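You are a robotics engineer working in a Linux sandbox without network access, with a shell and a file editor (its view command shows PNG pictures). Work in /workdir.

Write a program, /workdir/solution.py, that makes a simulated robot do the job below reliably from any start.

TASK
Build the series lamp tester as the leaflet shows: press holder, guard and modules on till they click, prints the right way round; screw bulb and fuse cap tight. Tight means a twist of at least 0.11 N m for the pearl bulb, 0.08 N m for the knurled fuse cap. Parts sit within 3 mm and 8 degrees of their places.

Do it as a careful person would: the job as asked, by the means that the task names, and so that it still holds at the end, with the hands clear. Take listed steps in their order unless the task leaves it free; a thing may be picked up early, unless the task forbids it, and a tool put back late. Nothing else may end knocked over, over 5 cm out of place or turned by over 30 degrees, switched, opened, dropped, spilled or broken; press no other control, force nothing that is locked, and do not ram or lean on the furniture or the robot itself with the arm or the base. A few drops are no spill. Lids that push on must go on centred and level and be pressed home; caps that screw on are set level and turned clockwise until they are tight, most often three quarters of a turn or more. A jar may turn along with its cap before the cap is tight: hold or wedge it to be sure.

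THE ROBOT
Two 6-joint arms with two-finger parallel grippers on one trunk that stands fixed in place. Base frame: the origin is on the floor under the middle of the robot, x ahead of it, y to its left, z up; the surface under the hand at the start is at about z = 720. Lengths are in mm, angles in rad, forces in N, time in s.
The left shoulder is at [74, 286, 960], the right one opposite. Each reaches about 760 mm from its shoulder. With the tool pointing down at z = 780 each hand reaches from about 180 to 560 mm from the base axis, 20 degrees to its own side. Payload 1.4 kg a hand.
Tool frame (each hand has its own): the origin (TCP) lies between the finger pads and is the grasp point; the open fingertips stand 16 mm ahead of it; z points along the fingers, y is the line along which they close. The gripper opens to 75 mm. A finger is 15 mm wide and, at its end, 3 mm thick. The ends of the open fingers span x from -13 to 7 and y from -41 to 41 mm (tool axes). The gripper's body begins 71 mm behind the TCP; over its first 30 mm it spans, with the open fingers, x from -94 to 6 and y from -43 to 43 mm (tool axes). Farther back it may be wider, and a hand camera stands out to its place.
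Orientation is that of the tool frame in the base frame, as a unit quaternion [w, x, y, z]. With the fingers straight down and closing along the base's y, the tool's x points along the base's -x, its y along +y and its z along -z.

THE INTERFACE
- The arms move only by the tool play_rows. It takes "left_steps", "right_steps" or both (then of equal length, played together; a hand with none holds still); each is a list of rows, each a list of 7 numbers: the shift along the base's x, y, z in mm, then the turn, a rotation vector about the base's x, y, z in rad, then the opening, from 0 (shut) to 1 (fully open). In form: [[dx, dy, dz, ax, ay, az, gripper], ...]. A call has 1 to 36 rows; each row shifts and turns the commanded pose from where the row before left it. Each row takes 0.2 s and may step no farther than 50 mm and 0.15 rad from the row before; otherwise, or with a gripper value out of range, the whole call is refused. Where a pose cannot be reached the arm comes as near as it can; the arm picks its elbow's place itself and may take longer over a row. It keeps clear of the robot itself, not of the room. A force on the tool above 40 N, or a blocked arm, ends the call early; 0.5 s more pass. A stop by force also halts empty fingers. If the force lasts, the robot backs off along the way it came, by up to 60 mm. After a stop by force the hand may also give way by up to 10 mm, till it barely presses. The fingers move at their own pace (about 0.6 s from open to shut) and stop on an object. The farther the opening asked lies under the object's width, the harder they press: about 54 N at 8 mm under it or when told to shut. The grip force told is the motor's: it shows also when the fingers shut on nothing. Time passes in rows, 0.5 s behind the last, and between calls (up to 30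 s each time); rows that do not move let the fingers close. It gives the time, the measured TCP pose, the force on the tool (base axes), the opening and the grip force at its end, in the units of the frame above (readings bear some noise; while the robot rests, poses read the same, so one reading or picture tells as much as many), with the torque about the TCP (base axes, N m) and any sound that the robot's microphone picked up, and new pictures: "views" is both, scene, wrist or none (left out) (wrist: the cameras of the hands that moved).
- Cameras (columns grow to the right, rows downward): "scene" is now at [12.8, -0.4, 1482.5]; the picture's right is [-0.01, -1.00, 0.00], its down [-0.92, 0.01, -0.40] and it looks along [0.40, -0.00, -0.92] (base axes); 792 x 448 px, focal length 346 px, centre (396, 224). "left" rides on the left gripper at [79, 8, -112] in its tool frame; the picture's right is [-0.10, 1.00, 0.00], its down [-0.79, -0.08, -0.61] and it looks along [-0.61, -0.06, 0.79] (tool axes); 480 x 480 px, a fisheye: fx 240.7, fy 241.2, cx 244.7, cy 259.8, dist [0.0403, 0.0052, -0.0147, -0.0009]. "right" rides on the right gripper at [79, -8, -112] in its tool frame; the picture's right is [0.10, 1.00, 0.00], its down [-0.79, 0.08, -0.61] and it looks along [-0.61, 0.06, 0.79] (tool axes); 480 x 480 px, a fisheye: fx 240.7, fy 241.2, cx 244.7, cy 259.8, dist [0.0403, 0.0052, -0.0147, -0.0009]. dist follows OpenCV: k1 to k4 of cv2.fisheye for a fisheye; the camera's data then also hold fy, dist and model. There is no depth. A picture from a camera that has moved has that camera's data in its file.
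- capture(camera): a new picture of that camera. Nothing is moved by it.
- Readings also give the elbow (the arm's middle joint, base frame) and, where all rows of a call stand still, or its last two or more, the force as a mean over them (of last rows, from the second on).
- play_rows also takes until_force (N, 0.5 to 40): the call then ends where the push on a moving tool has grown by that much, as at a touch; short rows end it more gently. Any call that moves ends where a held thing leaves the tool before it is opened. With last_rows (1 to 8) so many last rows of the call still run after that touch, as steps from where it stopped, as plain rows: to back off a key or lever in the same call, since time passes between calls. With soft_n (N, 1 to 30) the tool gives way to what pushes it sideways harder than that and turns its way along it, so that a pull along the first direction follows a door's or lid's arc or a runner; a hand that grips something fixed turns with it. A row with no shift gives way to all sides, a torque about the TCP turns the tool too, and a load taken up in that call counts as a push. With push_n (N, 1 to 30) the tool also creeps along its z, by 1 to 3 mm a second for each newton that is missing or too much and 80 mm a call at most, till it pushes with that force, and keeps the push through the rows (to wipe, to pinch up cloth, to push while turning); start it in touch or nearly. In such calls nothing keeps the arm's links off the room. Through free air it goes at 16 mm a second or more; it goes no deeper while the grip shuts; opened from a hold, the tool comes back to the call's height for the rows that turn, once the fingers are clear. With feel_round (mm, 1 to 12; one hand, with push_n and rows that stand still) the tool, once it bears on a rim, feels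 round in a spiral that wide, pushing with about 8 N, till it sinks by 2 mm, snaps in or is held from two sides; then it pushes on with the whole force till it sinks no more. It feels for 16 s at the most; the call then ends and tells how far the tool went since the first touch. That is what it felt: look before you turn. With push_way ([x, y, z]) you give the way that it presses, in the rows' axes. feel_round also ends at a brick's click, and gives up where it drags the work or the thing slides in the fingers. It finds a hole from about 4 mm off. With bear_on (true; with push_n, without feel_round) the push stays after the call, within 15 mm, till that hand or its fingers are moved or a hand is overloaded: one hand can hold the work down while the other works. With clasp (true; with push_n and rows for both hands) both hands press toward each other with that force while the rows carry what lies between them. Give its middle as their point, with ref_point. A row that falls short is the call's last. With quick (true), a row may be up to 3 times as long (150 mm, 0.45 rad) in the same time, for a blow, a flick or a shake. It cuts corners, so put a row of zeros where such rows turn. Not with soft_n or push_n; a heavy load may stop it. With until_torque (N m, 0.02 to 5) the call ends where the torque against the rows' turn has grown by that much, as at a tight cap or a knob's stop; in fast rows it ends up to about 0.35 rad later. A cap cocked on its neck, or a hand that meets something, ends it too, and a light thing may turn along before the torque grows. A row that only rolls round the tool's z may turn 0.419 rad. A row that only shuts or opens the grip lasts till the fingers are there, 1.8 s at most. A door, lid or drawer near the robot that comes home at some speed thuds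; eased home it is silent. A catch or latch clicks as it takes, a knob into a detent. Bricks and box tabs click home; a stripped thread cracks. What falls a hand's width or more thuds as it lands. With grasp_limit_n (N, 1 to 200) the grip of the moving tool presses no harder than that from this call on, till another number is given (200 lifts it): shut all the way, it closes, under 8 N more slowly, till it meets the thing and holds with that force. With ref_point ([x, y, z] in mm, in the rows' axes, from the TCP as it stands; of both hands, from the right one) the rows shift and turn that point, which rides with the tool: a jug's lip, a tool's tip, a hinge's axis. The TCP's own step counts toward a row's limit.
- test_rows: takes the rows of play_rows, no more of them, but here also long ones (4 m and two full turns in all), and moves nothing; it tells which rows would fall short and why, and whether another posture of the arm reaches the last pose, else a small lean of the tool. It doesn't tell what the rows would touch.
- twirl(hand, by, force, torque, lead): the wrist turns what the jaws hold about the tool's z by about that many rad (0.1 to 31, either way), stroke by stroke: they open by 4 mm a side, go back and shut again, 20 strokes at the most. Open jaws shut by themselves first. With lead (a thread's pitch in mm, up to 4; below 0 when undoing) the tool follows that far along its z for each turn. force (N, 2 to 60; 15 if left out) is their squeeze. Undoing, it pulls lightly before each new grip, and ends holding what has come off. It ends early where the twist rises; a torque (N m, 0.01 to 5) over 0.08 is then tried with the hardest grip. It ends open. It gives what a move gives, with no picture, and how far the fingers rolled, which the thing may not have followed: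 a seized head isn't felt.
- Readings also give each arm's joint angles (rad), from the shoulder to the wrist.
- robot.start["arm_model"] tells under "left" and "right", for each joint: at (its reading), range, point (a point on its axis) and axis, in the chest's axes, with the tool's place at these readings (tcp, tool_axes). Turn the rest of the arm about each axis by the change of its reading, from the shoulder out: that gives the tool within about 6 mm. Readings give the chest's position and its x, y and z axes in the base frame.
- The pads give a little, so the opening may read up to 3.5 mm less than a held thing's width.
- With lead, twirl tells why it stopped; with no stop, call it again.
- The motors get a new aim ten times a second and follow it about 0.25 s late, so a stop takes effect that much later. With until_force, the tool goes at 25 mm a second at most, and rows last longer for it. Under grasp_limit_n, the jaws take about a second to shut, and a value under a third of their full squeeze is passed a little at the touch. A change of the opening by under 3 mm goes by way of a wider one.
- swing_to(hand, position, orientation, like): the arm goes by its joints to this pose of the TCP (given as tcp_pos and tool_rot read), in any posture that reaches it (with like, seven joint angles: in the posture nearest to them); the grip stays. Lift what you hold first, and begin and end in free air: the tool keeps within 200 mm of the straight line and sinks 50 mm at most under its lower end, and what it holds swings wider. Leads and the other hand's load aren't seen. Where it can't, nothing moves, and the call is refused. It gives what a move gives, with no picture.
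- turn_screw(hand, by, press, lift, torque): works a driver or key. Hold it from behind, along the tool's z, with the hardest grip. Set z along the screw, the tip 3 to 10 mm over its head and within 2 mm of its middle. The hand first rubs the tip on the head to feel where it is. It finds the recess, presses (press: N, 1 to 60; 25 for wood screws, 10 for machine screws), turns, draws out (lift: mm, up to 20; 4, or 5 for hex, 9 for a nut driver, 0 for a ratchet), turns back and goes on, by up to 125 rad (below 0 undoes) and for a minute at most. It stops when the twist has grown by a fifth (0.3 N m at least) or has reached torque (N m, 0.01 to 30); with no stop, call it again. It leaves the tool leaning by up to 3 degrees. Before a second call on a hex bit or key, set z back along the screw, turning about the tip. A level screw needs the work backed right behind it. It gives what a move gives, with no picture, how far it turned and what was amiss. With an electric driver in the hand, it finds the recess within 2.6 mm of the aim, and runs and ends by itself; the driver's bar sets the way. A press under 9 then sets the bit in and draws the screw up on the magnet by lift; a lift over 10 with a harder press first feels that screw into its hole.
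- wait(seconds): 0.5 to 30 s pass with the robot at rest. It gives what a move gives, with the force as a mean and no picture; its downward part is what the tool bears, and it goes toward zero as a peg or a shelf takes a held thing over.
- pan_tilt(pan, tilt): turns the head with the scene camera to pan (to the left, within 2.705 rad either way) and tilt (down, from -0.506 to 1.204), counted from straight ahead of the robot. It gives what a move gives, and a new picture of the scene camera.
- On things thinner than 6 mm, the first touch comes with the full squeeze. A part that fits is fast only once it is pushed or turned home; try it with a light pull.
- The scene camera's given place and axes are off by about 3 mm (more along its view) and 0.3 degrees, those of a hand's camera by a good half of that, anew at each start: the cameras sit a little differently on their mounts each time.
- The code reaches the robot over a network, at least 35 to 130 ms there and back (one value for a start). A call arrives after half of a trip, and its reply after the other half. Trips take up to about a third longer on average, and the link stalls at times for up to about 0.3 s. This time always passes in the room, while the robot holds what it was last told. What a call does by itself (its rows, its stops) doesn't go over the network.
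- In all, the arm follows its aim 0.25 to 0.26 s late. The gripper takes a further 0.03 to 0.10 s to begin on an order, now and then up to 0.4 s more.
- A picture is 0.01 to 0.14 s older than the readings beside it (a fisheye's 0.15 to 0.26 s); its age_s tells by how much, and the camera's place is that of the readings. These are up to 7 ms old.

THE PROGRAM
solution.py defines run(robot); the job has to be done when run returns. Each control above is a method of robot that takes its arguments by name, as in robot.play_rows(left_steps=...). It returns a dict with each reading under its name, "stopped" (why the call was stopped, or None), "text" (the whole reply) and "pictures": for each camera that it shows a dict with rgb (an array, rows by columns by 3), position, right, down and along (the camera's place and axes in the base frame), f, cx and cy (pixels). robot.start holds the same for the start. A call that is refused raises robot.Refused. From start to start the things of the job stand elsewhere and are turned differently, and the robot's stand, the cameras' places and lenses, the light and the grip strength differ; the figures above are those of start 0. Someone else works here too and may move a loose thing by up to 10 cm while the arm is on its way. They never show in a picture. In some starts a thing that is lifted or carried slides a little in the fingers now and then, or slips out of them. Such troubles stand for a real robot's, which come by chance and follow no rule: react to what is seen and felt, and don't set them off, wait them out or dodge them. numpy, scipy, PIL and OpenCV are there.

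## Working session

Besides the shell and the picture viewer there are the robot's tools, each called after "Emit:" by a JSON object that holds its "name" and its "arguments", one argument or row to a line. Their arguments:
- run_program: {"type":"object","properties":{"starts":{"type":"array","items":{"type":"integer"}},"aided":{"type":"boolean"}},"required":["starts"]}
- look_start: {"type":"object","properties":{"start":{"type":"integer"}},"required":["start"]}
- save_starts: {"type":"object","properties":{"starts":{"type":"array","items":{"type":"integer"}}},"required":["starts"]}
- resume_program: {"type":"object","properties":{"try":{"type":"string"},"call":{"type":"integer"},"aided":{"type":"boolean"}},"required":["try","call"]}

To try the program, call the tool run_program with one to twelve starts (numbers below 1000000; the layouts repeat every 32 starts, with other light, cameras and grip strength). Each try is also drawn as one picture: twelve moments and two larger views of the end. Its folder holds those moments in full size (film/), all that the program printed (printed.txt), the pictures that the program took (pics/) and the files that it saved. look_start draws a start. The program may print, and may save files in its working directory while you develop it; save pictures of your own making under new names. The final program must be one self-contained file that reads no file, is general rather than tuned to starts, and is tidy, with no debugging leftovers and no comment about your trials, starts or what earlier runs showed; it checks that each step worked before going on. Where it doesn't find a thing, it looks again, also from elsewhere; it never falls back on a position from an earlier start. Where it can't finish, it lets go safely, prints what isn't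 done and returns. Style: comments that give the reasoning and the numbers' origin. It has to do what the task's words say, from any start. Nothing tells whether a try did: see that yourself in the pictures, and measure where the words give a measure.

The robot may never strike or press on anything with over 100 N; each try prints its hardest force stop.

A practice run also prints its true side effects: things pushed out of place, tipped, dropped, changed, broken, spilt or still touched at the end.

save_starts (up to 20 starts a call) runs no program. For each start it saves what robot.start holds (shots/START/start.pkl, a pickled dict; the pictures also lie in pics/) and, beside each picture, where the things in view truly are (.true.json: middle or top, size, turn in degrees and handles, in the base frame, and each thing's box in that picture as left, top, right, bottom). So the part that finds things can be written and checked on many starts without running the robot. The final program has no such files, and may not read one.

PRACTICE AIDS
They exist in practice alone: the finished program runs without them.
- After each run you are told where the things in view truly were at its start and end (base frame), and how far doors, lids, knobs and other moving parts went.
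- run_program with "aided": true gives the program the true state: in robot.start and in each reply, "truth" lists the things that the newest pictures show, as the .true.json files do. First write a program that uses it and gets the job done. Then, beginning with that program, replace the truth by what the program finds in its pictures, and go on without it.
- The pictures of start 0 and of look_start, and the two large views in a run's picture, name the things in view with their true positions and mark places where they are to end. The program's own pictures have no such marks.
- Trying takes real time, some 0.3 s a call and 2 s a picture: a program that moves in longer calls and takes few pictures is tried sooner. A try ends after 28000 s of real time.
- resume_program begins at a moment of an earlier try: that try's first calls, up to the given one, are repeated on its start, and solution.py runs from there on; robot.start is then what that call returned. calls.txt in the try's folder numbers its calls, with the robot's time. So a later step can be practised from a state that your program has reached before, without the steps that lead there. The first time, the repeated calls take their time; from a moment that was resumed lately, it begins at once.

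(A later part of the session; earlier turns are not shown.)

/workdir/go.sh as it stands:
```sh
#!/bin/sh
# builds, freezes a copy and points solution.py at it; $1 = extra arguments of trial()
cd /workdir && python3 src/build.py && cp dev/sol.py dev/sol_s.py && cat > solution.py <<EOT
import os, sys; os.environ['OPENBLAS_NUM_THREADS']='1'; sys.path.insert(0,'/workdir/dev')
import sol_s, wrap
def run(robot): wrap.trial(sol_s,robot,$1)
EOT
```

```bash
cd /workdir; cat src/p8_job.py
```

```text
# ----------------------------------------------------------------------------------- the job

# For the left hand (x, y, yaw, tilt): between them these views cover its half of the table twice.
OUTLOOKS = ((370, 390, .4, 0), (550, 350, 0, .3), (520, 120, -.3, .3), (370, 90, 0, 0))
CLOSE_LOOK = 55     # this far over a grip, the fingertips are 20 mm or more over any part
SURE = .1           # from close by, parts score 0.2 to 0.7 and clutter up to 0.07


class Job:
    def __init__(self, robot):
        self.bench = Bench()
        self.arms = [Arm(robot, hand, self.bench.rig) for hand in SIDE]
        self.planner = Planner(self.bench, self.arms)
        self.out = list(self.arms)          # the arms that are not parked
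        self.surveys = 0
        self.taken_at = None                # the pose at which the held part was picked up
        self.fast = None                    # the last part that clicked or came tight

    @property
    def carrier(self):
        return next((arm for arm in self.arms if arm.part), None)

    def park(self, but=None):
        for arm in [arm for arm in self.out if arm is not but]:
            arm.move(*self.planner.route(arm, tool((300, 400 * SIDE[arm.hand], 960))))
            self.out.remove(arm)

    def travel(self, arm, goal):
        """Only one arm at a time is out, so they never meet."""
        self.park(but=arm)
        self.out = [arm]
        arm.move(*self.planner.route(arm, goal))

    def look(self, arm):
        """A picture, and the case's pose in it if that shows."""
        self.bench.rig.age(arm.hand)
        view = arm.look()
        masked = view.without(arm.load, 6)
        case = self.bench.track(masked, 'case', .15)
        view.camera = masked.camera
        return view, case

    def survey(self, wanted):
        """Finds everything anew.  From the second time on, the wanted part may have tumbled."""
        bench, views = self.bench, []
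        shift = rot(Z * 2.4 * self.surveys) @ X * 25 * (self.surveys > 0)       # other views each time
        for arm in self.arms:
            side = SIDE[arm.hand]
            for x, y, yaw, tilt in OUTLOOKS:
                outlook = tool(shift + (x, y * side, 930), yaw * side, tilt)
                self.travel(arm, arm.raised(outlook, 50 if arm.part else 0))
                bench.rig.age(arm.hand)
                views.append(arm.look().without(arm.load, 6))
        self.park()
        self.surveys += 1
        entered, bench.entered, bench.loose = bench.entered, {}, {}
        bench.find_landmarks(views)
        bench.entered = entered
        if 'case' not in bench.found:
            raise Trouble('the case is not to be seen')
        # Big parts come first, so that their edges are not taken for small ones.
        for part in sorted(PARTS, key=lambda part: -np.ptp(hull(part.shape), axis=0).prod()):
            if part not in bench.fitted + list(entered) + [arm.part for arm in self.arms]:
                sure, T = bench.search(views, part, tumbled=part is wanted and self.surveys > 1)
                #@ dbg('survey', part, T, f'{sure:.2f}')
                if sure > .6 * SURE and not bench.at_mouth(part, T):
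                    bench.loose[part] = T
                elif part is wanted and self.surveys > 1:       # its mouth hides much of it, so that takes a close look
                    bench.entered[part] = part.start

    def vantage(self, arm, part, grip):
        """The lowest pose over the grip from which the camera sees the part well over what stands before it."""
        T = self.bench.loose[part]
        for height in range(CLOSE_LOOK, 200, 30):
            above = arm.raised(T @ grip, height)
            if not hidden(self.planner.obstacles(part), carry(T, part.middle), (above @ mount(arm.hand))[:3, 3] - 20 * Z):
                break
        return above

    def approach(self, part):
        """Brings a hand over the part and finds it there, or within the 10 cm by which it may have been moved."""
        bench = self.bench
        if part not in bench.loose:
            raise Trouble(f'the {part.name} is not to be seen')
        arm, grip, width = self.planner.pick(part)
        for _ in range(5):
            expected, looker = bench.loose[part], arm
            arm.opening = OPEN
            self.travel(arm, self.vantage(arm, part, grip))
            view, _ = self.look(arm)
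            sure, T = bench.search([view], part, not upright(expected), expected)
            #@ dbg('close', part, T, f'{sure:.2f}')
            if sure < SURE:
                bench.let_down.append((part, expected[:3, 3]))
                self.planner.failed.append(arm.pose)
                raise Trouble(f'the {part.name} is not where it was')
            bench.loose[part] = bench.turn_right(view, part, T) if part.light and upright(T) else T
            #@ part.light and dbg('print', part, bench.loose[part], f'{bench.contrast(view, part, bench.loose[part]):.2f}')
            arm, grip, width = self.planner.pick(part)
            if arm is looker and alike(arm.pose, self.vantage(arm, part, grip), (20, 20, 45), .3):
                return arm, grip, width
        raise Trouble(f'the {part.name} cannot be pinned down')

    def grasp(self, arm, part, width, squeeze):
        arm.set_fingers(0, grasp_limit_n=squeeze)
        #@ dbg('width', None, None, arm.hand, arm.width, 'tilt', round(np.degrees(np.arccos(-arm.pose[2, 2]))))
        if not -4.5 < arm.width - width < 2:                # the pads give by up to 3.5 mm
            arm.set_fingers(width + SPARE)
            self.planner.failed.append(arm.pose)
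            raise Trouble(f'the fingers did not close on the {part.name}')

    def withdraw(self, arm):
        arm.move(up(arm.pose, 8), arm.raised(arm.pose, CLOSE_LOOK), pace=.6)

    def fetch(self, part):
        """Picks the part up, if a last look shows it between the fingers."""
        bench = self.bench
        arm, grip, width = self.approach(part)
        T = bench.loose[part]
        arm.opening = width + SPARE
        arm.move(arm.raised(T @ grip, CLOSE_LOOK))
        arm.move(up(T @ grip, 10), T @ grip, pace=.5, free=False)
        view, scenery = arm.look(), bench.fixtures() + bench.parts(but=part)
        tilt = .01 if T[2, 2] > .999 else .04
        found = fit(view, part.shape, T, doubt([2, 2, 1.2, tilt, tilt, .03]), scenery=scenery, spacing=2)
        if found.count < 15:                # something hides it, so the look from above has to do
            found = Fit(T, 1)
        elif found.score < .65:             # a finger may have pushed it
            starts = [pose(shift) @ T for shift in grid((-5, 0, 5), (-5, 0, 5)).reshape(-1, 3)]
            pushed = best_fit(view, part.shape, T, doubt([5, 5, 1.2, tilt, tilt, .2]), starts, scenery)
            found = pushed if pushed.score > found.score + .1 else found
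        #@ dbg('at', part, found.pose, f'{found.score:.2f}/{found.count} moved {g6(gap(found.pose, T))} arm off {g6(gap(arm.pose, found.pose @ grip))}')
        if found.score < .55:
            print(f'the {part.name} is not between the fingers; looking again')
            self.planner.failed.append(arm.pose)
            return self.withdraw(arm)
        arm.land(found.pose @ grip, 1.8)
        held = inv(arm.pose) @ found.pose
        self.grasp(arm, part, width, part.squeeze)
        arm.part, arm.held, arm.gripped = part, held, arm.width
        self.taken_at = found.pose
        del bench.loose[part]
        arm.move(up(arm.pose, bench.rise(part, found.pose)), pace=.4)

    def inspect(self, arm, view, touched=False):
        """Measures how the held part sits in the fingers.  Returns the line of sight.

        A picture tells little along that line, so there the old figure stands unless the part has clearly slid.
        """
        guess, shape = arm.pose @ arm.held, arm.part.shape
        scenery = self.bench.fixtures() if arm.part.over else ()        # the bulb hides some of the guard
        sight = unit(guess[:3, 3] - view.camera[:3, 3])
        # A push on its foot swings it about the line between the pads.
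        swing = np.r_[np.cross(arm.pose[:3, 1], guess[:3, 3] - carry(arm.pose, PAD_MIDDLE)), arm.pose[:3, 1]]
        cov = doubt([2, 2, 2, .012, .012, .015]) + np.outer(swing, swing) * (.04 if touched else .01) ** 2
        cov[:3, :3] -= np.outer(sight, sight) * (2 ** 2 - .3 ** 2)
        found = fit(view, shape, guess, cov, (5, 3, 2, 2), scenery=scenery, spacing=2)
        if found.score < .65:
            cov = doubt([4, 1, 4, .015, .015, .015], arm.pose[:3, :3]) + np.outer(swing, swing) * .15 ** 2
            starts = [up(nudge(guess, swing * angle), -drop) for drop in (0, 5, 10) for angle in (-.15, 0, .15)]
            slid = best_fit(view, shape, guess, cov, starts, scenery)
            found = slid if slid.score > found.score + .2 else found
        #@ dbg('in hand', None, None, f'{found.score:.2f}/{found.count} {g6(gap(found.pose, guess))}')
        if found.score < .4:
            raise Trouble(f'the {arm.part.name} does not show in the fingers')
        arm.held = inv(arm.pose) @ found.pose
        return sight

    def let_go(self, arm):
        arm.push(0)
        arm.set_fingers(arm.gripped + SPARE)
        self.withdraw(arm)

    def set_down(self, arm, T):
        self.travel(arm, arm.raised(T @ inv(arm.held), arm.part.sunk + 25))
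        with suppress(Trouble):             # if the picture shows nothing sure, the old figure has to do
            self.inspect(arm, self.look(arm)[0])
        goal = T @ inv(arm.held)
        arm.land(up(goal, 8), 3)
        arm.move(up(goal, -4), pace=.3, free=False)         # the soft arm makes a newton of those 4 mm
        self.bench.loose[arm.part] = T
        self.let_go(arm)

    def insert(self, arm, T):
        """Puts the held part into its mouth: it hovers 3 mm over that till a picture shows it in line, then goes down."""
        bench, part = self.bench, arm.part
        in_case = inv(bench.rig.landmark('case')) @ T
        hover, stuck, misses = part.mouth + part.over + 3, False, 0
        self.travel(arm, arm.raised(T @ inv(arm.held), hover + 22))
        for attempt in range(30):
            view, case = self.look(arm)
            if case is None:
                raise Trouble('the case is not where it was')
            sight = self.inspect(arm, view, stuck)
            # If it keeps missing, the error is likely where the picture is blind: toward or away from the camera.
            seat = pose(unit(sight * [1, 1, 0]) * (0, 0, 1.5, -1.5, 3, -3)[misses]) @ case @ in_case
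            offset = gap(arm.pose @ arm.held, seat)
            #@ dbg('STUCK' if stuck else 'offset', part, arm.pose @ arm.held, g6(offset))
            if stuck and -4 < offset[2] - part.mouth < 6 and np.linalg.norm(offset[3:5]) < .05:
                # It stands on the rim, and that tells how far along the line of sight it is.
                arm.held = inv(arm.pose) @ pose(sight * (part.mouth - offset[2]) / sight[2]) @ arm.pose @ arm.held
                offset[2] = part.mouth
            goal = seat @ inv(arm.held)
            if stuck:
                arm.push(0)
                arm.move(up(arm.pose, 10), pace=.5, free=False)
                hover, stuck, misses = min(hover, max(offset[2], part.mouth) + 3), False, misses + 1
                if misses == 6:
                    break
            elif abs(offset[2] - hover) < 3 and np.all(abs(offset[:2]) < part.play + attempt / 40):
                stuck = not self.go_in(arm, goal)
                if not stuck:
                    return
                continue
            arm.land(up(goal, hover), .6 * part.play)
        raise Trouble(f'the {part.name} does not go into its mouth')

    def go_in(self, arm, goal):
        """Lowers the part into its mouth, and tells whether it went in.  On the rim it is shaken under a light push."""
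        def below(height):
            #@ dbg('went', None, None, g6(gap(arm.pose, goal)))
            return arm.clicked or gap(arm.pose, goal)[2] < height
        part, arm.clicked = arm.part, False
        arm.move(up(goal, part.mouth - 10), pace=.3, free=False)
        for force in (2.5, 4):
            if not below(part.mouth - 4):
                arm.shake(up(goal, part.mouth), force)
        if not below(part.mouth - 4):
            return False
        if not arm.clicked:
            arm.move(up(goal, part.start - 3), pace=.3, free=False)
        # A thread's mouth is wide, but a part that is left on it 2 mm off its middle tips over.
        for _ in range(4 if part.thread else 0):
            #@ below(0)
            arm.shake(up(goal, part.start), 2)
            if alike(arm.pose @ arm.held, up(goal, part.start) @ arm.held, (1, 1, 3), .1):
                break
        return below(max(part.mouth - 7, part.mouth / 2))

    def press_home(self, arm):
        """The catches take some 12 N.  At 35 N the robot would stop by itself."""
        for force in (8, 14, 20):
            if not arm.clicked:
                arm.push(force)
                #@ dbg('push', None, None, force, arm.clicked, arm.pose[2, 3].round(1))
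        return arm.clicked

    def deliver(self, arm):
        bench, part = self.bench, arm.part
        T, seated = self.planner.destination(arm, self.taken_at)
        #@ dbg('to', None, None, seated, T[:3, 3].round(), T[2, :3].round(1))
        if not seated:
            return self.set_down(arm, T)
        try:
            self.insert(arm, T)
            if part.press and self.press_home(arm):
                self.fast = part
        except Trouble:
            if not arm.part and bench.at_mouth(part, arm.pose @ arm.held):      # it slipped right over its mouth
                bench.entered[part] = part.start
            raise
        bench.entered[part] = part.start
        self.let_go(arm)
        self.check(arm, part)

    def check(self, arm, part):
        """Measures how deep the part sits in its mouth.  If it is home and fast, it counts as fitted."""
        bench = self.bench
        view, case = self.look(arm)
        if case is None:
            raise Trouble('the case is not where it was')
        del bench.entered[part]
        height = bench.depth(view, part, case @ pose(part.seat))
        if height is None:
            sure, T = bench.search([view], part, True, bench.seat(part))
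            #@ dbg('close', part, T, f'{sure:.2f} by its mouth')
            if sure < SURE:
                raise Trouble(f'the {part.name} is not in its mouth')
            if part.thread and np.hypot(*(carry(T, part.middle) - bench.seat(part)[:3, 3])[:2]) < 9:
                bench.entered[part] = part.start        # it has only tipped a little; the strokes set it straight
            else:
                bench.loose[part] = T
        elif height < 2 and (self.fast is part or not (part.press or part.thread)):
            bench.fitted.append(part)
        else:
            bench.entered[part] = height

    def visit(self, part, steps):
        """Brings the best hand for a stroke over a part that is in its mouth, and checks on it."""
        arm, grip, width, angles = self.planner.stroke(part, steps)
        arm.opening = width + SPARE
        self.travel(arm, arm.raised(self.bench.seat(part) @ turn(Z * angles[0]) @ grip, CLOSE_LOOK + self.bench.entered[part]))
        self.check(arm, part)
        return arm, grip, width, angles

    def press(self, part):
        """Presses a part that is in its mouth home, with the fingertips on its rim."""
        arm, grip, width, angles = self.visit(part, 0)
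        if not (part.press and part in self.bench.entered):
            return
        goal = up(self.bench.seat(part) @ turn(Z * angles[0]) @ grip, self.bench.entered[part] + part.press[0] - part.holds[0][0])
        arm.set_fingers(width - part.press[1])
        arm.land(up(goal, 4), .8)
        arm.clicked = False
        arm.move(up(goal, -4), pace=.3, free=False)
        self.press_home(arm)
        self.fast = part                    # it clicked, or was pressed so firmly that it must have done so before
        arm.push(0)
        arm.move(up(arm.pose, 8), arm.raised(arm.pose, 40), pace=.6)
        arm.set_fingers(width + SPARE)
        self.check(arm, part)

    def screw(self, part):
        """Turns the part clockwise about the upright, stroke by stroke, till a fresh grip soon meets the twist."""
        bench = self.bench
        pitch, turns, twist, squeeze = part.thread
        arm, grip, width, angles = self.visit(part, 7)
        if part not in bench.entered:
            return
        seat, height = bench.seat(part), bench.entered[part]

        def arc(angles, height):
            return arm.solve(np.array([up(seat, height) @ turn(Z * angle) @ grip for angle in angles]))
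        arm.move(*(up(seat, height + rise) @ turn(Z * angles[0]) @ grip for rise in (10, 0)), pace=.5)
        for _ in range(int((turns + 1.5) * 2 * np.pi / np.ptp(angles))):
            self.grasp(arm, part, width, squeeze)
            before = arm.pose
            ran_free = arm.follow(arc(angles[1:], height - 2), free=False, until_torque=twist)
            turned = -yaw_of(arm.pose @ inv(before))
            #@ dbg('stroke', part, None, ran_free, round(turned, 2), 'of', np.ptp(angles).round(2), 'h', round(height, 1), 'w', arm.width, arm.reading[arm.hand + '_grip_force'], arm.reading[arm.hand + '_ft_torque'])
            arm.set_fingers(width + SPARE)
            if not ran_free and turned < .5:
                self.fast = part
                break
            height = max(0, height - pitch * turned / 2 / np.pi)
            arm.follow(arc(angles[angles > angles[0] - max(turned, .1)][::-1], height))
        self.withdraw(arm)
        self.check(arm, part)
        if self.fast is not part and bench.entered.get(part, 0) > part.start - 2:
            bench.loose[part] = up(seat, bench.entered.pop(part))       # the thread has not taken it: set it on anew

    def install(self, part):
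        """Takes the next step for the part, whatever state it is in, till it is fitted."""
        for _ in range(12):
            if self.carrier:
                self.deliver(self.carrier)
            elif part not in self.bench.entered:
                self.fetch(part)
            elif part.thread:
                self.screw(part)
            else:
                self.press(part)
            if part in self.bench.fitted:
                return
        raise Trouble(f'the {part.name} does not get home')

    def build(self):
        """Fits the parts in the leaflet's order.  After any trouble it surveys the table again."""
        for part in PARTS:
            self.planner.failed = []
            for attempt in range(8):
                try:
                    if attempt or not self.surveys:
                        self.survey(part)
                    if attempt > 1 and self.carrier:        # this grip has failed twice: take it afresh
                        self.set_down(self.carrier, self.planner.destination(self.carrier, self.taken_at, home=False)[0])
                    self.install(part)
                    print(f'the {part.name} is fitted')
                    break
                except Trouble as trouble:
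                    print(f'{trouble}; looking again')
            else:
                return

    def finish(self):
        """Puts back what a hand still holds, and takes both hands clear."""
        with suppress(Trouble):
            if self.carrier:
                self.set_down(self.carrier, self.taken_at)
        with suppress(Trouble):
            self.park()
        missing = [part.name for part in PARTS if part not in self.bench.fitted]
        print(f'not done: {", ".join(missing)}' if missing else 'the lamp tester is built')


def run(robot):
    job = Job(robot)
    job.build()
    job.finish()
```

```bash
cd /workdir; cat dev/wrap.py dev/u.py dev/c9.py dev/c10.py dev/ed.py src/build.py
```

```text
"dev wrapper: logs calls (with truth) while the program itself never sees the truth"
import pickle,time,cv2,sys,os
class Proxy:
    def __init__(s,robot):
        s._r=robot; s.Refused=robot.Refused; s.log=[]; s.truth={}; s.tag=''; s.t0=time.time(); s.extra=lambda:{}
        s.start=s._note('start',{},robot.start)
    def _note(s,fn,kw,r):
        for t in r.get('truth') or []: s.truth[t['name']]=t
        d={k:v for k,v in r.items() if k not in('pictures','arm_model','text')}
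        hand=next((h for h in('left','right') if h+'_steps' in kw),None)
        notes=[l for l in r.get('text','').split('\n') if not l.startswith(('time_s','left','right','chest','head','stops so far'))]
        d.update(tag=s.tag,hand=hand,fn=fn,kw=kw,notes=notes,wall=time.time()-s.t0,cpu=time.process_time(),**s.extra())
        d['pictures']={c:dict(p,rgb=cv2.imencode('.png',p['rgb'])[1]) for c,p in (r.get('pictures') or {}).items() if fn!='start'}
        s.log.append(d); s.last=d
        if fn!='start' and (r.get('stopped') or notes): print(f'   [{len(s.log)-1} {s.tag}]',r.get('stopped'),notes)
        return {k:v for k,v in r.items() if k!='truth'}
    def play_rows(s,**kw): return s._note('play_rows',kw,s._r.play_rows(**kw))
    def save(s): pickle.dump(s.log,open('log.pkl','wb'))
TN={'voltmeter':'voltmeter','switch':'switch module','outlet':'outlet module','fuse':'beige fuse','fuse cap':'knurled fuse cap','lamp holder':'lamp holder','bulb':'pearl bulb','guard':'bulb guard'}
def trial(sol,robot,only=None,body=None,cheat=False,drops=0,tries=5):
    "runs the job with logging; prints the estimates against the truth (in the case's frame)"
    import numpy as np, functools, traceback
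    np.set_printoptions(linewidth=200,suppress=True,precision=2); cv2.setNumThreads(1)
    out=sys.stdout; sys.stdout=open('dbg.txt','w',buffering=1)
    start=int(os.getcwd().split('start')[-1])
    if isinstance(only,dict): only=only.get(start)
    if isinstance(drops,dict): drops=drops.get(start,0)
    if isinstance(only,str): only=[p.name for i,p in enumerate(sol.PARTS) if str(i) in only]
    r=Proxy(robot); job=sol.Job(r); b=job.bench
    r.extra=lambda:dict(rig=b.rig.state.copy(),held={a.hand:(a.part.name,a.held) for a in job.arms if a.part},fitted=[p.name for p in b.fitted],loose={p.name:T for p,T in b.loose.items()},shade=b.table_shade,mounts=b.rig.mounts,found=list(b.found),entered={p.name:h for p,h in b.entered.items()})
    def dbg(what,part,T,*a):
        s=''
        t=part and r.truth.get(TN[part.name]); c=r.truth.get('tester case')
        if t and c:
            R=sol.rot(sol.Z*np.radians(c['yaw']+90)); p=R.T@(np.array([*t['centre'][:2],t['foot_top_z'][0]])-[*c['centre'][:2],770])
            s=f"| true {(p-part.seat).round(0)} yaw {(t['yaw']-c['yaw']+180)%360-180:.0f} tilt {t['tilt']}"
            if T is not None and what in('survey','close','print','at'):
                E=sol.inv(b.rig.landmark('case'))@T; s=f"| err {(E[:3,3]-p).round(1)} yaw {(np.degrees(sol.yaw_of(E))-t['yaw']+c['yaw']+180)%360-180:.0f} tilt {np.degrees(np.arccos(min(1,E[2,2]))):.0f}/{t['tilt']}"
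        print(f"{len(r.log)-1} t{r.last['time_s']:.0f} {what}",part.name if part else '',*a,s,flush=True)
    sol.dbg=dbg
    if cheat:
        real=b.search
        def search(views,part,tumbled=False,*a):
            t=r.truth.get(TN[part.name]); c=r.truth.get('tester case')
            if len(views)==1 or not t: return real(views,part,tumbled,*a)
            C=sol.pose([*c['centre'][:2],770],sol.rot(sol.Z*np.radians(c['yaw']+90)))
            T=b.rig.landmark('case')@sol.inv(C)@sol.pose([*t['centre'][:2],t['foot_top_z'][0]],sol.rot(sol.Z*np.radians(t['yaw']+90)))
            if t['tilt']<2: return .9,T
            return real(views,part,True,T) if tumbled or part.name not in dropped[-1:] else (0,None)
        b.search=search
    dropped=[]
    if drops:
        import random; rnd=random.Random(start); play=sol.Arm.play
        left={p.name:(drops if isinstance(drops,int) else drops.count(str(i))) for i,p in enumerate(sol.PARTS)}
        def dropping(arm,path,*a,**k):
            if arm.part and left[arm.part.name] and len(path)>5 and rnd.random()<.8:
                name=arm.part.name; left[name]-=1; dropped.append(name); play(arm,path[:rnd.randint(2,len(path))],still=0)
                dbg('DROP',arm.part,None,(arm.pose@arm.held)[:3,3].round()); arm.part=None
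                arm.opening=arm.gripped+20; play(arm,[],still=3); arm.opening=0; play(arm,[],still=2)
                raise sol.Trouble(f'the {name} was dropped on purpose')
            return play(arm,path,*a,**k)
        sol.Arm.play=dropping
    for name in 'survey approach fetch set_down insert go_in press_home let_go check press screw'.split():
        def wrap(f,name=name):
            def g(*a,**k):
                old=r.tag; r.tag=name
                try: return f(*a,**k)
                finally: r.tag=old
            return g
        setattr(job,name,wrap(getattr(job,name)))
    try:
        if body: body(job,r)
        elif only:
            job.survey(sol.PARTS[0])
            for p in sol.PARTS:
                if p.name in only:
                    job.planner.failed=[]
                    for k in range(tries):
                        try:
                            if k: job.survey(p)
                            if k>2 and job.carrier: job.set_down(job.carrier, job.planner.destination(job.carrier, job.taken_at, home=False)[0])
                            job.install(p); print('FITTED',p.name); break
                        except sol.Trouble as e: print('TROUBLE',e)
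                    else:
                        print('GIVEN UP',p.name)
                        if job.carrier or p in sol.PARTS[3:]: break
                        b.entered={}
        else: job.build()
        job.finish()
    except Exception: traceback.print_exc(file=sys.stdout)
    finally:
        print('DONE',len(b.fitted),'sim',r.last['time_s'],'wall',round(time.time()-r.t0),'cpu',round(time.process_time()),'MB',__import__('resource').getrusage(0).ru_maxrss//1024); r.save()
        sys.stdout=out; print('fitted',len(b.fitted))
import sys,pickle,glob,time; sys.path.insert(0,'/workdir')
from mont import mont
from sol import *
np.set_printoptions(linewidth=200,suppress=True,precision=2)
def load(run):
    log=pickle.load(open(f'/workdir/runs/{run}/log.pkl','rb'))
    for d in log:
        for c,p in d['pictures'].items(): p['rgb']=cv2.imdecode(p['rgb'],1)
    return log
def qread(d,h):
    w,x,y,z=d[h+'_tool_rot']; return inverse(h,pose(d[h+'_tcp_pos'],Rotation.from_quat([x,y,z,w]).as_matrix()))
def mkview(d,rig,h=None):
    h=h or d['hand']; return View(d['pictures'][h],h,qread(d,h),max(14,d[h+'_grip_width']),rig)
TN={'voltmeter':'voltmeter','switch':'switch module','outlet':'outlet module','fuse':'beige fuse','fuse cap':'knurled fuse cap','lamp holder':'lamp holder','bulb':'pearl bulb','guard':'bulb guard','case':'tester case','left pad':'lamp parts pad','right pad':'module pad','leaflet':'lamp tester leaflet'}
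PN={p.name:p for p in PARTS}
def truths(log):
    T={}
    for d in log:
        for t in d.get('truth') or []: T.setdefault(t['name'],t)
    return {k:T[n] for k,n in TN.items() if n in T}
def tpose(n,t):
    R=rot(Z*np.radians(t['yaw']+90)); c=t['centre'][:2]
    if n=='case': return pose(c+[770],R)
    if 'pad' in n: return pose(c+[t['foot_top_z'][1]],R)
    if n=='leaflet': return pose(c+[720],R)@pose([-96,0,0])
    return pose(c+[t['foot_top_z'][0]],R)
def fmt(g): return f"{g[:3].round(1)} {np.degrees(g[3:]).round(1)}"
def draw(view,items,scale=2,box=None,g=.7):
    im=cv2.resize((255*(view.lens['rgb'][...,::-1]/255.)**g).astype(np.uint8),None,fx=scale,fy=scale,interpolation=cv2.INTER_CUBIC)
    for shape,T in items:
        p=view.edges(shape,T)[1]
        for q,m in zip(p,view.sees(p)):
            if np.all(abs(q)<2000): cv2.circle(im,tuple(int(a) for a in np.round(((q+.5)*scale-.5)*16)),10,(0,255,255) if m else (255,0,0),-1,cv2.LINE_AA,4)
    if box:
        c=np.round((p.min(0)+p.max(0))/2*scale).astype(int); r=int(box*scale)
        im=cv2.copyMakeBorder(im,r,r,r,r,0)[max(0,c[1]):max(0,c[1])+2*r,max(0,c[0]):max(0,c[0])+2*r]
    return im
SURVEYS=sorted(p.split('/')[-1] for p in glob.glob('/workdir/runs/014_*'))+['013_start%d'%k for k in (7,8,10,11,13,24)]
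def survey(run):
    log=load(run); rig=Rig()
    L=[d for d in log if d['tag']=='survey' and d['hand'] in d['pictures']]
    if run<'014': keep=L
    else: keep=[d for d,e in zip(L,L[1:]+[None]) if e is None or e['hand']!=d['hand'] or np.linalg.norm(np.subtract(e[e['hand']+'_tcp_pos'],d[d['hand']+'_tcp_pos']))>30]
    return rig,[mkview(d,rig) for d in keep],truths(log)

class OldRig(Rig):
    def __init__(s,old):
        super().__init__(); s.old=old; s.state[28:]=old[18:]; s.mounts={h:mount(h)@pose(old[9*i+6:9*i+9]) for i,h in enumerate(SIDE)}
        for i in (0,1): s.state[14*i:14*i+14]=np.r_[old[9*i:9*i+6],np.zeros(8)]
def restore(d):
    "bench and view of a logged picture"
    b=Bench()
    if len(d['rig'])==34: b.rig=OldRig(d['rig'])
    else: b.rig.state=d['rig'].copy(); b.rig.mounts=d['mounts']
    b.rig.cov=b.rig.cov*.01; b.found=list(d.get('found',LANDMARKS)); b.table_shade=d['shade']
    b.fitted=[PN[n] for n in d['fitted']]; b.loose={PN[n]:T for n,T in d['loose'].items()}
    return b,mkview(d,b.rig)
def raw(run): return pickle.load(open(f'/workdir/runs/{run}/log.pkl','rb'))
def dec(d): return dict(d,pictures={h:dict(p,rgb=cv2.imdecode(p['rgb'],1)) for h,p in d['pictures'].items()})
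def crop(view,items,scale=5,r=55,g=.6,at=None):
    c=view.project(carry(items[0][1],Z*16) if at is None else at); M=np.array([[scale,0,(r-c[0])*scale],[0,scale,(r-c[1])*scale]])
    im=cv2.warpAffine((255*(view.lens['rgb'][...,::-1]/255.)**g).astype(np.uint8),M,(2*r*scale,2*r*scale),flags=cv2.INTER_CUBIC)
    for shape,T in items:
        p=view.edges(shape,T)[1]
        for q,m in zip(p,view.sees(p)):
            if np.all(abs(q)<2000): cv2.circle(im,tuple(int(a) for a in np.round((M@[*q,1])*16)),14,(0,255,255) if m else (255,0,0),-1,cv2.LINE_AA,4)
    return im
"finder on the survey sets"
from u import *
from multiprocessing import Pool
cv2.setNumThreads(1)
def one(run):
    t0=time.process_time(); rig,views,tr=survey(run); b=Bench(); b.rig=rig
    b.find_landmarks(views[:8]); t1=time.process_time()
    D=tpose('case',tr['case'])@inv(b.rig.landmark('case')); out=[]
    for p in sorted(PARTS, key=lambda part: -np.ptp(hull(part.shape), axis=0).prod()):
        sure,T=b.search(views[:8],p)
        if sure>SURE/2: b.loose[p]=T
        e=np.linalg.norm((D@T)[:2,3]-tr[p.name]['centre'][:2]) if T is not None and p.name in tr else -1
        out.append(f'{p.name[-6:]} {sure:.2f}'+(f' BAD{e:.0f}' if not 0<=e<14 else ''))
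    print(run[4:],len(b.found),round(t1-t0),round(time.process_time()-t1),*out,sep=' | ',flush=True)
if __name__=='__main__': Pool(2).map(one,sys.argv[1:] or SURVEYS,1)
"cache benches after the big parts were found"
from u import *
from multiprocessing import Pool
cv2.setNumThreads(1)
def one(run):
    rig,views,tr=survey(run); b=Bench(); b.rig=rig; views=views[:8]
    b.find_landmarks(views)
    D=b.rig.landmark('case')@inv(tpose('case',tr['case']))
    return b.rig,b.table_shade,b.found,{n:D@tpose(n,t) for n,t in tr.items() if n in PN}
def get(run):
    rig,shade,found,P=pickle.load(open('benches.pkl','rb'))[run]
    _,views,tr=survey(run); b=Bench(); b.rig,b.table_shade,b.found=rig,shade,found; views=views[:8]
    for v in views: v.camera=rig.camera(v.hand,v.joints)
    b.loose={PN[n]:T for n,T in P.items()}
    return b,views,P
if __name__=='__main__': pickle.dump(dict(zip(SURVEYS,Pool(2).map(one,SURVEYS,1))),open('benches.pkl','wb'))
def edit(f,*pairs):
    p='/workdir/src/'+f; s=open(p).read()
    for a,b in pairs:
        if isinstance(a,tuple):
            i=s.index(a[0]); j=s.index(a[1],i); s=s[:i]+b+s[j:]
        else:
            assert s.count(a)==1,(f,a,s.count(a)); s=s.replace(a,b)
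    open(p,'w').write(s)
"lines that begin with '#@ ' are debug lines: live in dev/sol.py, stripped from dev/final.py"
import glob,re
s=''.join(open(f).read() for f in sorted(glob.glob('/workdir/src/p*.py'))).rstrip()+'\n'
open('/workdir/dev/final.py','w').write(re.sub(r'(?m)^ *#@ .*\n','',s))
open('/workdir/dev/sol.py','w').write(re.sub(r'(?m)^( *)#@ ',r'\1',s)+'''
def dbg(*a): pass
def g6(g): return f"{g[:3].round(1)} {np.degrees(g[3:]).round(1)}"
''')
```

```bash
cd /workdir; export OPENBLAS_NUM_THREADS=1; python3 src/build.py; cd dev; time timeout 570 python3 c9.py
```

```text
start14 | 4 | 7 | 21 | guard 0.49 | holder 0.38 | bulb 0.41 | tmeter 0.59 | outlet 0.50 | switch 0.48 | se cap 0.46 | fuse 0.23
start0 | 4 | 7 | 23 | guard 0.47 | holder 0.59 | bulb 0.53 | tmeter 0.36 | outlet 0.44 | switch 0.33 | se cap 0.46 | fuse 0.13
start17 | 4 | 7 | 16 | guard 0.43 | holder 0.47 | bulb 0.49 | tmeter 0.37 | outlet 0.34 | switch 0.40 | se cap 0.30 | fuse 0.19
start16 | 4 | 7 | 18 | guard 0.53 | holder 0.54 | bulb 0.27 | tmeter 0.47 | outlet 0.54 | switch 0.43 | se cap 0.39 | fuse 0.17
start25 | 4 | 7 | 19 | guard 0.42 | holder 0.44 | bulb 0.37 | tmeter 0.47 | outlet 0.56 | switch 0.42 | se cap 0.44 | fuse 0.20
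start20 | 4 | 8 | 19 | guard 0.45 | holder 0.45 | bulb 0.32 | tmeter 0.33 | outlet 0.47 | switch 0.39 | se cap 0.47 | fuse 0.14
start29 | 4 | 7 | 19 | guard 0.47 | holder 0.55 | bulb 0.40 | tmeter 0.30 | outlet 0.47 | switch 0.33 | se cap 0.18 | fuse 0.15
start27 | 4 | 7 | 24 | guard 0.46 | holder 0.59 | bulb 0.27 | tmeter 0.42 | outlet 0.54 | switch 0.38 | se cap 0.39 | fuse 0.20
start3 | 4 | 8 | 22 | guard 0.51 | holder 0.53 | bulb 0.44 | tmeter 0.48 | outlet 0.49 | switch 0.40 | se cap 0.50 | fuse 0.35
start31 | 4 | 7 | 23 | guard 0.49 | holder 0.42 | bulb 0.42 | tmeter 0.34 | outlet 0.35 | switch 0.33 | se cap 0.47 | fuse 0.13
start4 | 4 | 7 | 23 | guard 0.52 | holder 0.59 | bulb 0.54 | tmeter 0.39 | outlet 0.52 | switch 0.42 | se cap 0.45 | fuse 0.25
start9 | 4 | 6 | 25 | guard 0.43 | holder 0.61 | bulb 0.42 | tmeter 0.25 | outlet 0.46 | switch 0.32 | se cap 0.46 | fuse 0.14
start7 | 4 | 7 | 19 | guard 0.35 | holder 0.47 | bulb 0.25 | tmeter 0.40 | outlet 0.51 | switch 0.39 | se cap 0.44 | fuse 0.18
start8 | 4 | 7 | 24 | guard 0.50 | holder 0.48 | bulb 0.20 | tmeter 0.43 | outlet 0.30 | switch 0.35 | se cap 0.18 | fuse 0.10
start10 | 4 | 7 | 20 | guard 0.38 | holder 0.53 | bulb 0.30 | tmeter 0.37 | outlet 0.43 | switch 0.33 | se cap 0.46 | fuse 0.20
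start11 | 4 | 7 | 19 | guard 0.43 | holder 0.61 | bulb 0.49 | tmeter 0.44 | outlet 0.44 | switch 0.37 | se cap 0.52 | fuse 0.15
start13 | 4 | 7 | 22 | guard 0.37 | holder 0.55 | bulb 0.35 | tmeter 0.41 | outlet 0.59 | switch 0.38 | se cap 0.46 | fuse 0.23
start24 | 4 | 7 | 18 | guard 0.47 | holder 0.46 | bulb 0.46 | tmeter 0.54 | outlet 0.56 | switch 0.43 | se cap 0.47 | fuse 0.12
real	4m17.017s
user	8m22.700s
sys	0m0.691s
```

```bash
cd /workdir; ./go.sh "only={241:'34',270:'34',224:'012',225:'012',226:'34',227:'34',228:'567',229:'567'},drops={224:'012',225:'012',226:'34',227:'34',228:'567',229:'567'},tries=6"; cat solution.py
```

```text
import os, sys; os.environ['OPENBLAS_NUM_THREADS']='1'; sys.path.insert(0,'/workdir/dev')
import sol_s, wrap
def run(robot): wrap.trial(sol_s,robot,only={241:'34',270:'34',224:'012',225:'012',226:'34',227:'34',228:'567',229:'567'},drops={224:'012',225:'012',226:'34',227:'34',228:'567',229:'567'},tries=6)
```

Emit:
{"name": "run_program", "arguments": {
  "starts": [241,270,224,225,226,227,228,229],
  "aided": true
}}

```text
start 241: the program ran to its end; ended at 337 s after 120 calls; force stops 0; side effects: none; picture: runs/023_start241/film.png
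truly, at the start (base frame, mm): beige fuse middle [393.0, -192.0, 739.0], turned -81.0 degrees; voltmeter middle [513.0, -259.0, 753.0], turned -81.0 degrees; switch module middle [495.0, -180.0, 754.0], turned -81.0 degrees; outlet module middle [420.0, -279.0, 751.0], turned -81.0 degrees; lamp holder middle [409.0, 433.0, 773.0], turned -93.0 degrees; pearl bulb middle [486.0, 229.0, 757.0], turned -139.0 degrees; bulb guard middle [497.0, 388.0, 794.0], turned -93.0 degrees; lamp parts pad middle [452.0, 391.0, 732.0], turned -93.0 degrees; module pad middle [458.0, -232.0, 728.0], turned -81.0 degrees
truly, at the end (base frame, mm): voltmeter middle [513.0, -259.0, 753.0], turned -80.0 degrees; switch module middle [495.0, -181.0, 754.0], turned -80.0 degrees; outlet module middle [420.0, -279.0, 751.0], turned -80.0 degrees; knurled fuse cap middle [498.0, -88.0, 785.0], turned 158.0 degrees; lamp holder middle [409.0, 433.0, 773.0], turned -93.0 degrees; pearl bulb middle [486.0, 229.0, 757.0], turned -139.0 degrees; bulb guard middle [497.0, 388.0, 794.0], turned -93.0 degrees; lamp parts pad middle [452.0, 391.0, 732.0], turned -93.0 degrees; module pad middle [458.0, -232.0, 728.0], turned -80.0 degrees
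fitted 2

start 270: the program ran to its end; ended at 467 s after 159 calls; force stops 0; side effects: none; picture: runs/023_start270/film.png
truly, at the start (base frame, mm): beige fuse middle [385.0, -183.0, 739.0], turned -93.0 degrees; voltmeter middle [327.0, -81.0, 737.0], turned 69.0 degrees; switch module middle [487.0, -193.0, 754.0], turned -93.0 degrees; outlet module middle [393.0, -273.0, 751.0], turned -93.0 degrees; knurled fuse cap middle [578.0, 36.0, 731.0], turned 86.0 degrees; lamp holder middle [324.0, 439.0, 773.0], turned -94.0 degrees; pearl bulb middle [340.0, 210.0, 757.0], turned 160.0 degrees; bulb guard middle [411.0, 393.0, 794.0], turned -94.0 degrees; module pad middle [440.0, -236.0, 728.0], turned -93.0 degrees; tester case middle [465.0, 0.0, 750.0], turned -90.0 degrees; lamp parts pad middle [366.0, 396.0, 732.0], turned -94.0 degrees
truly, at the end (base frame, mm): voltmeter middle [327.0, -81.0, 737.0], turned 69.0 degrees; switch module middle [487.0, -193.0, 754.0], turned -93.0 degrees; outlet module middle [393.0, -273.0, 751.0], turned -93.0 degrees; knurled fuse cap middle [498.0, -88.0, 785.0], turned 94.0 degrees; lamp holder middle [324.0, 439.0, 773.0], turned -94.0 degrees; pearl bulb middle [340.0, 210.0, 757.0], turned 160.0 degrees; bulb guard middle [411.0, 393.0, 794.0], turned -94.0 degrees; lamp parts pad middle [366.0, 396.0, 732.0], turned -94.0 degrees; module pad middle [440.0, -236.0, 728.0], turned -93.0 degrees
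fitted 2

start 224: the program ran to its end; ended at 258 s after 84 calls; force stops 0; side effects: none; picture: runs/023_start224/film.png
truly, at the start (base frame, mm): voltmeter middle [668.0, -50.0, 737.0], turned 41.0 degrees; switch module middle [572.0, -214.0, 754.0], turned -93.0 degrees; outlet module middle [478.0, -294.0, 751.0], turned -93.0 degrees; knurled fuse cap middle [437.0, -143.0, 731.0], turned 81.0 degrees; lamp holder middle [423.0, 413.0, 773.0], turned -97.0 degrees; pearl bulb middle [459.0, 196.0, 757.0], turned -4.0 degrees; bulb guard middle [508.0, 363.0, 794.0], turned -97.0 degrees; module pad middle [525.0, -256.0, 728.0], turned -93.0 degrees; lamp parts pad middle [463.0, 368.0, 732.0], turned -97.0 degrees; tester case middle [515.0, 0.0, 750.0], turned -90.0 degrees
truly, at the end (base frame, mm): beige fuse middle [468.0, -204.0, 739.0], turned -93.0 degrees; voltmeter middle [541.0, -151.0, 737.0], turned 27.0 degrees; switch module middle [578.0, -215.0, 754.0], turned -103.0 degrees; outlet module middle [469.0, -289.0, 751.0], turned -114.0 degrees; knurled fuse cap middle [437.0, -143.0, 731.0], turned 81.0 degrees; lamp holder middle [423.0, 413.0, 773.0], turned -97.0 degrees; pearl bulb middle [459.0, 196.0, 757.0], turned -4.0 degrees; bulb guard middle [508.0, 363.0, 794.0], turned -97.0 degrees; lamp parts pad middle [463.0, 368.0, 732.0], turned -97.0 degrees; module pad middle [523.0, -257.0, 728.0], turned -93.0 degrees
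fitted 0

start 225: the program ran to its end; ended at 865 s after 317 calls; force stops 0; side effects: none; picture: runs/023_start225/film.png
truly, at the start (base frame, mm): voltmeter middle [526.0, -357.0, 753.0], turned -84.0 degrees; switch module middle [512.0, -278.0, 754.0], turned -84.0 degrees; outlet module middle [432.0, -372.0, 751.0], turned -84.0 degrees; knurled fuse cap middle [322.0, -188.0, 731.0], turned -133.0 degrees; lamp holder middle [359.0, 316.0, 773.0], turned -82.0 degrees; pearl bulb middle [464.0, 106.0, 757.0], turned -117.0 degrees; bulb guard middle [454.0, 290.0, 794.0], turned -82.0 degrees; tester case middle [465.0, -100.0, 750.0], turned -90.0 degrees; lamp parts pad middle [409.0, 283.0, 732.0], turned -82.0 degrees; module pad middle [473.0, -328.0, 728.0], turned -84.0 degrees
truly, at the end (base frame, mm): beige fuse middle [409.0, -284.0, 739.0], turned -84.0 degrees; voltmeter middle [495.0, -122.0, 765.0], turned -90.0 degrees; switch module middle [432.0, -98.0, 766.0], turned -91.0 degrees; outlet module middle [432.0, -166.0, 764.0], turned 90.0 degrees; knurled fuse cap middle [322.0, -188.0, 731.0], turned -133.0 degrees; lamp holder middle [359.0, 316.0, 773.0], turned -82.0 degrees; pearl bulb middle [464.0, 106.0, 757.0], turned -117.0 degrees; bulb guard middle [454.0, 290.0, 794.0], turned -82.0 degrees; lamp parts pad middle [409.0, 283.0, 732.0], turned -82.0 degrees; module pad middle [473.0, -328.0, 728.0], turned -84.0 degrees; tester case middle [465.0, -100.0, 750.0], turned -90.0 degrees
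fitted 3

start 226: the program ran to its end; ended at 611 s after 215 calls; force stops 0; side effects: none; picture: runs/023_start226/film.png
truly, at the start (base frame, mm): beige fuse middle [379.0, -138.0, 739.0], turned -84.0 degrees; voltmeter middle [496.0, -210.0, 753.0], turned -84.0 degrees; switch module middle [482.0, -131.0, 754.0], turned -84.0 degrees; outlet module middle [402.0, -226.0, 751.0], turned -84.0 degrees; knurled fuse cap middle [336.0, -44.0, 731.0], turned -116.0 degrees; lamp holder middle [367.0, 423.0, 773.0], turned -70.0 degrees; pearl bulb middle [354.0, 233.0, 757.0], turned -175.0 degrees; bulb guard middle [465.0, 416.0, 794.0], turned -70.0 degrees; tester case middle [465.0, 50.0, 750.0], turned -90.0 degrees; module pad middle [442.0, -181.0, 728.0], turned -84.0 degrees; lamp parts pad middle [423.0, 401.0, 732.0], turned -70.0 degrees
truly, at the end (base frame, mm): voltmeter middle [496.0, -210.0, 753.0], turned -84.0 degrees; switch module middle [482.0, -131.0, 754.0], turned -84.0 degrees; outlet module middle [402.0, -226.0, 751.0], turned -84.0 degrees; knurled fuse cap middle [498.0, -38.0, 785.0], turned 169.0 degrees; lamp holder middle [367.0, 423.0, 773.0], turned -70.0 degrees; pearl bulb middle [354.0, 233.0, 757.0], turned -175.0 degrees; bulb guard middle [465.0, 416.0, 794.0], turned -70.0 degrees; lamp parts pad middle [423.0, 401.0, 732.0], turned -70.0 degrees; module pad middle [442.0, -181.0, 728.0], turned -84.0 degrees; tester case middle [465.0, 50.0, 750.0], turned -90.0 degrees
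fitted 2

start 227: the program ran to its end; ended at 709 s after 232 calls; force stops 1, the hardest at 40 N; side effects: none; picture: runs/023_start227/film.png
truly, at the start (base frame, mm): beige fuse middle [403.0, -174.0, 739.0], turned -105.0 degrees; voltmeter middle [486.0, -284.0, 753.0], turned -105.0 degrees; switch module middle [502.0, -205.0, 754.0], turned -105.0 degrees; outlet module middle [393.0, -264.0, 751.0], turned -105.0 degrees; knurled fuse cap middle [346.0, -97.0, 731.0], turned 41.0 degrees; lamp holder middle [412.0, 418.0, 773.0], turned -72.0 degrees; pearl bulb middle [343.0, 219.0, 757.0], turned 132.0 degrees; bulb guard middle [510.0, 407.0, 794.0], turned -72.0 degrees; module pad middle [447.0, -237.0, 728.0], turned -105.0 degrees; tester case middle [465.0, 0.0, 750.0], turned -90.0 degrees; lamp parts pad middle [467.0, 393.0, 732.0], turned -72.0 degrees; lamp tester leaflet middle [760.0, -81.0, 853.0], turned -98.0 degrees
truly, at the end (base frame, mm): voltmeter middle [486.0, -283.0, 753.0], turned -105.0 degrees; switch module middle [502.0, -205.0, 754.0], turned -105.0 degrees; outlet module middle [393.0, -264.0, 751.0], turned -105.0 degrees; knurled fuse cap middle [388.0, -93.0, 731.0], turned 24.0 degrees; lamp holder middle [412.0, 418.0, 773.0], turned -72.0 degrees; pearl bulb middle [343.0, 219.0, 757.0], turned 132.0 degrees; bulb guard middle [510.0, 407.0, 794.0], turned -72.0 degrees; lamp parts pad middle [467.0, 393.0, 732.0], turned -72.0 degrees; module pad middle [447.0, -237.0, 728.0], turned -105.0 degrees
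fitted 1

start 228: the program ran to its end; ended at 970 s after 329 calls; force stops 0; side effects: none; picture: runs/023_start228/film.png
truly, at the start (base frame, mm): voltmeter middle [485.0, -285.0, 753.0], turned -102.0 degrees; switch module middle [496.0, -206.0, 754.0], turned -102.0 degrees; outlet module middle [391.0, -271.0, 751.0], turned -102.0 degrees; lamp holder middle [436.0, 362.0, 773.0], turned -95.0 degrees; pearl bulb middle [312.0, 295.0, 757.0], turned -99.0 degrees; bulb guard middle [522.0, 313.0, 794.0], turned -95.0 degrees; tester case middle [465.0, 0.0, 750.0], turned -90.0 degrees; module pad middle [443.0, -241.0, 728.0], turned -102.0 degrees; lamp parts pad middle [477.0, 318.0, 732.0], turned -95.0 degrees
truly, at the end (base frame, mm): beige fuse middle [396.0, -180.0, 739.0], turned -102.0 degrees; voltmeter middle [485.0, -285.0, 753.0], turned -102.0 degrees; switch module middle [496.0, -206.0, 754.0], turned -102.0 degrees; outlet module middle [391.0, -271.0, 751.0], turned -102.0 degrees; knurled fuse cap middle [594.0, -85.0, 731.0], turned -177.0 degrees; lamp holder middle [477.0, 68.0, 781.0], turned 9.0 degrees; pearl bulb middle [477.0, 68.0, 823.0], turned -175.0 degrees; bulb guard middle [477.0, 68.0, 826.0], turned -72.0 degrees; lamp parts pad middle [477.0, 318.0, 732.0], turned -95.0 degrees; module pad middle [443.0, -241.0, 728.0], turned -102.0 degrees
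fitted 3

start 229: the program ran to its end; ended at 604 s after 208 calls; force stops 0; side effects: none; picture: runs/023_start229/film.png
truly, at the start (base frame, mm): beige fuse middle [408.0, -221.0, 739.0], turned -103.0 degrees; voltmeter middle [495.0, -328.0, 753.0], turned -103.0 degrees; switch module middle [508.0, -248.0, 754.0], turned -103.0 degrees; outlet module middle [401.0, -312.0, 751.0], turned -103.0 degrees; knurled fuse cap middle [371.0, 26.0, 731.0], turned 44.0 degrees; lamp holder middle [450.0, 323.0, 773.0], turned -104.0 degrees; pearl bulb middle [574.0, 77.0, 757.0], turned 100.0 degrees; bulb guard middle [528.0, 262.0, 794.0], turned -104.0 degrees; module pad middle [454.0, -283.0, 728.0], turned -103.0 degrees; tester case middle [465.0, -50.0, 750.0], turned -90.0 degrees; lamp parts pad middle [484.0, 273.0, 732.0], turned -104.0 degrees
truly, at the end (base frame, mm): beige fuse middle [408.0, -221.0, 739.0], turned -103.0 degrees; voltmeter middle [495.0, -328.0, 753.0], turned -103.0 degrees; switch module middle [508.0, -248.0, 754.0], turned -103.0 degrees; outlet module middle [401.0, -312.0, 751.0], turned -103.0 degrees; knurled fuse cap middle [371.0, 26.0, 731.0], turned 44.0 degrees; lamp holder middle [477.0, 18.0, 781.0], turned 149.0 degrees; pearl bulb middle [477.0, 18.0, 823.0], turned -80.0 degrees; bulb guard middle [477.0, 18.0, 826.0], turned 171.0 degrees; module pad middle [454.0, -283.0, 728.0], turned -103.0 degrees; lamp parts pad middle [484.0, 273.0, 732.0], turned -104.0 degrees; tester case middle [465.0, -50.0, 750.0], turned -90.0 degrees
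fitted 3
```

```bash
cd /workdir/runs; cut -c1-220 023_start224/dbg.txt | grep -v "^[0-9]* t[0-9]* survey \(guard\|lamp\|bulb\|fuse\)" | head -70
```

```text
23 t40 survey voltmeter 0.38 | err [ 1.8 -0.9 -0.4] yaw 0 tilt 0/0
23 t40 survey outlet 0.42 | err [ 0.9  2.6 -3.8] yaw -0 tilt 0/0
23 t40 survey switch 0.36 | err [ 0.4 -0.6  0.4] yaw -0 tilt 0/0
25 t76 close voltmeter 0.39 | err [ 0.2 -0.2  1.2] yaw -0 tilt 0/0
25 t76 print voltmeter 1.27 | err [ 0.2 -0.2  1.2] yaw -0 tilt 0/0
27 t83 close voltmeter 0.51 | err [ 1.  -1.5  1. ] yaw -1 tilt 0/0
27 t83 print voltmeter 1.26 | err [ 1.1 -1.5  1. ] yaw -1 tilt 1/0
30 t90 at voltmeter 0.88/296 moved [-0.1 -0.6 -0.1] [-0.6  0.   0. ] arm off [-1.4  0.4 -0.3] [0.6 0.2 0. ] | err [ 1.  -2.1  0.9] yaw -1 tilt 0/0
31 t92 width  right 35.0 tilt 37 
32 t93 to  False [ 340. -300.  720.] [0. 0. 1.] 
33 t97 DROP voltmeter [ 561. -185.  798.] | true [  17. -161.   43.] yaw 102 tilt 11
TROUBLE the voltmeter was dropped on purpose
54 t138 survey voltmeter 0.29 | err [  7.8 -15.7  17.3] yaw 0 tilt 82/81
54 t138 survey outlet 0.51 | err [ 0.7  0.8 -0.8] yaw -0 tilt 0/0
54 t138 survey switch 0.37 | err [ 1.4 -0.9  0.1] yaw -1 tilt 0/0
57 t174 close voltmeter 0.36 | err [  7.  -15.1  18.6] yaw -1 tilt 82/81
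57 t174 print voltmeter 1.01 | err [  7.  -15.1  18.6] yaw -1 tilt 82/81
60 t194 at voltmeter 0.68/245 moved [ 1.2 -1.  -2.3] [-0.2 -0.4  0.2] arm off [-3.4  0.7 34.2] [ 3.2  0.7 -0.4] | err [  8.2 -16.1  16.3] yaw -3 tilt 82/81
66 t209 width  right 0.0 tilt 18 
TROUBLE the fingers did not close on the voltmeter
TROUBLE the right arm did not get there (it fell short)
TROUBLE the right arm did not get there (it fell short)
TROUBLE the right arm did not get there (it fell short)
TROUBLE the right arm did not get there (it fell short)
GIVEN UP voltmeter
TROUBLE the right arm did not get there (it fell short)
TROUBLE the right arm did not get there (it fell short)
TROUBLE the right arm did not get there (it fell short)
TROUBLE the right arm did not get there (it fell short)
TROUBLE the right arm did not get there (it fell short)
TROUBLE the right arm did not get there (it fell short)
GIVEN UP switch
TROUBLE the right arm did not get there (it fell short)
TROUBLE the right arm did not get there (it fell short)
TROUBLE the right arm did not get there (it fell short)
TROUBLE the right arm did not get there (it fell short)
TROUBLE the right arm did not get there (it fell short)
TROUBLE the right arm did not get there (it fell short)
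GIVEN UP outlet
not done: voltmeter, switch, outlet, fuse, fuse cap, lamp holder, bulb, guard
DONE 0 sim 258.1 wall 576 cpu 154 MB 282
```

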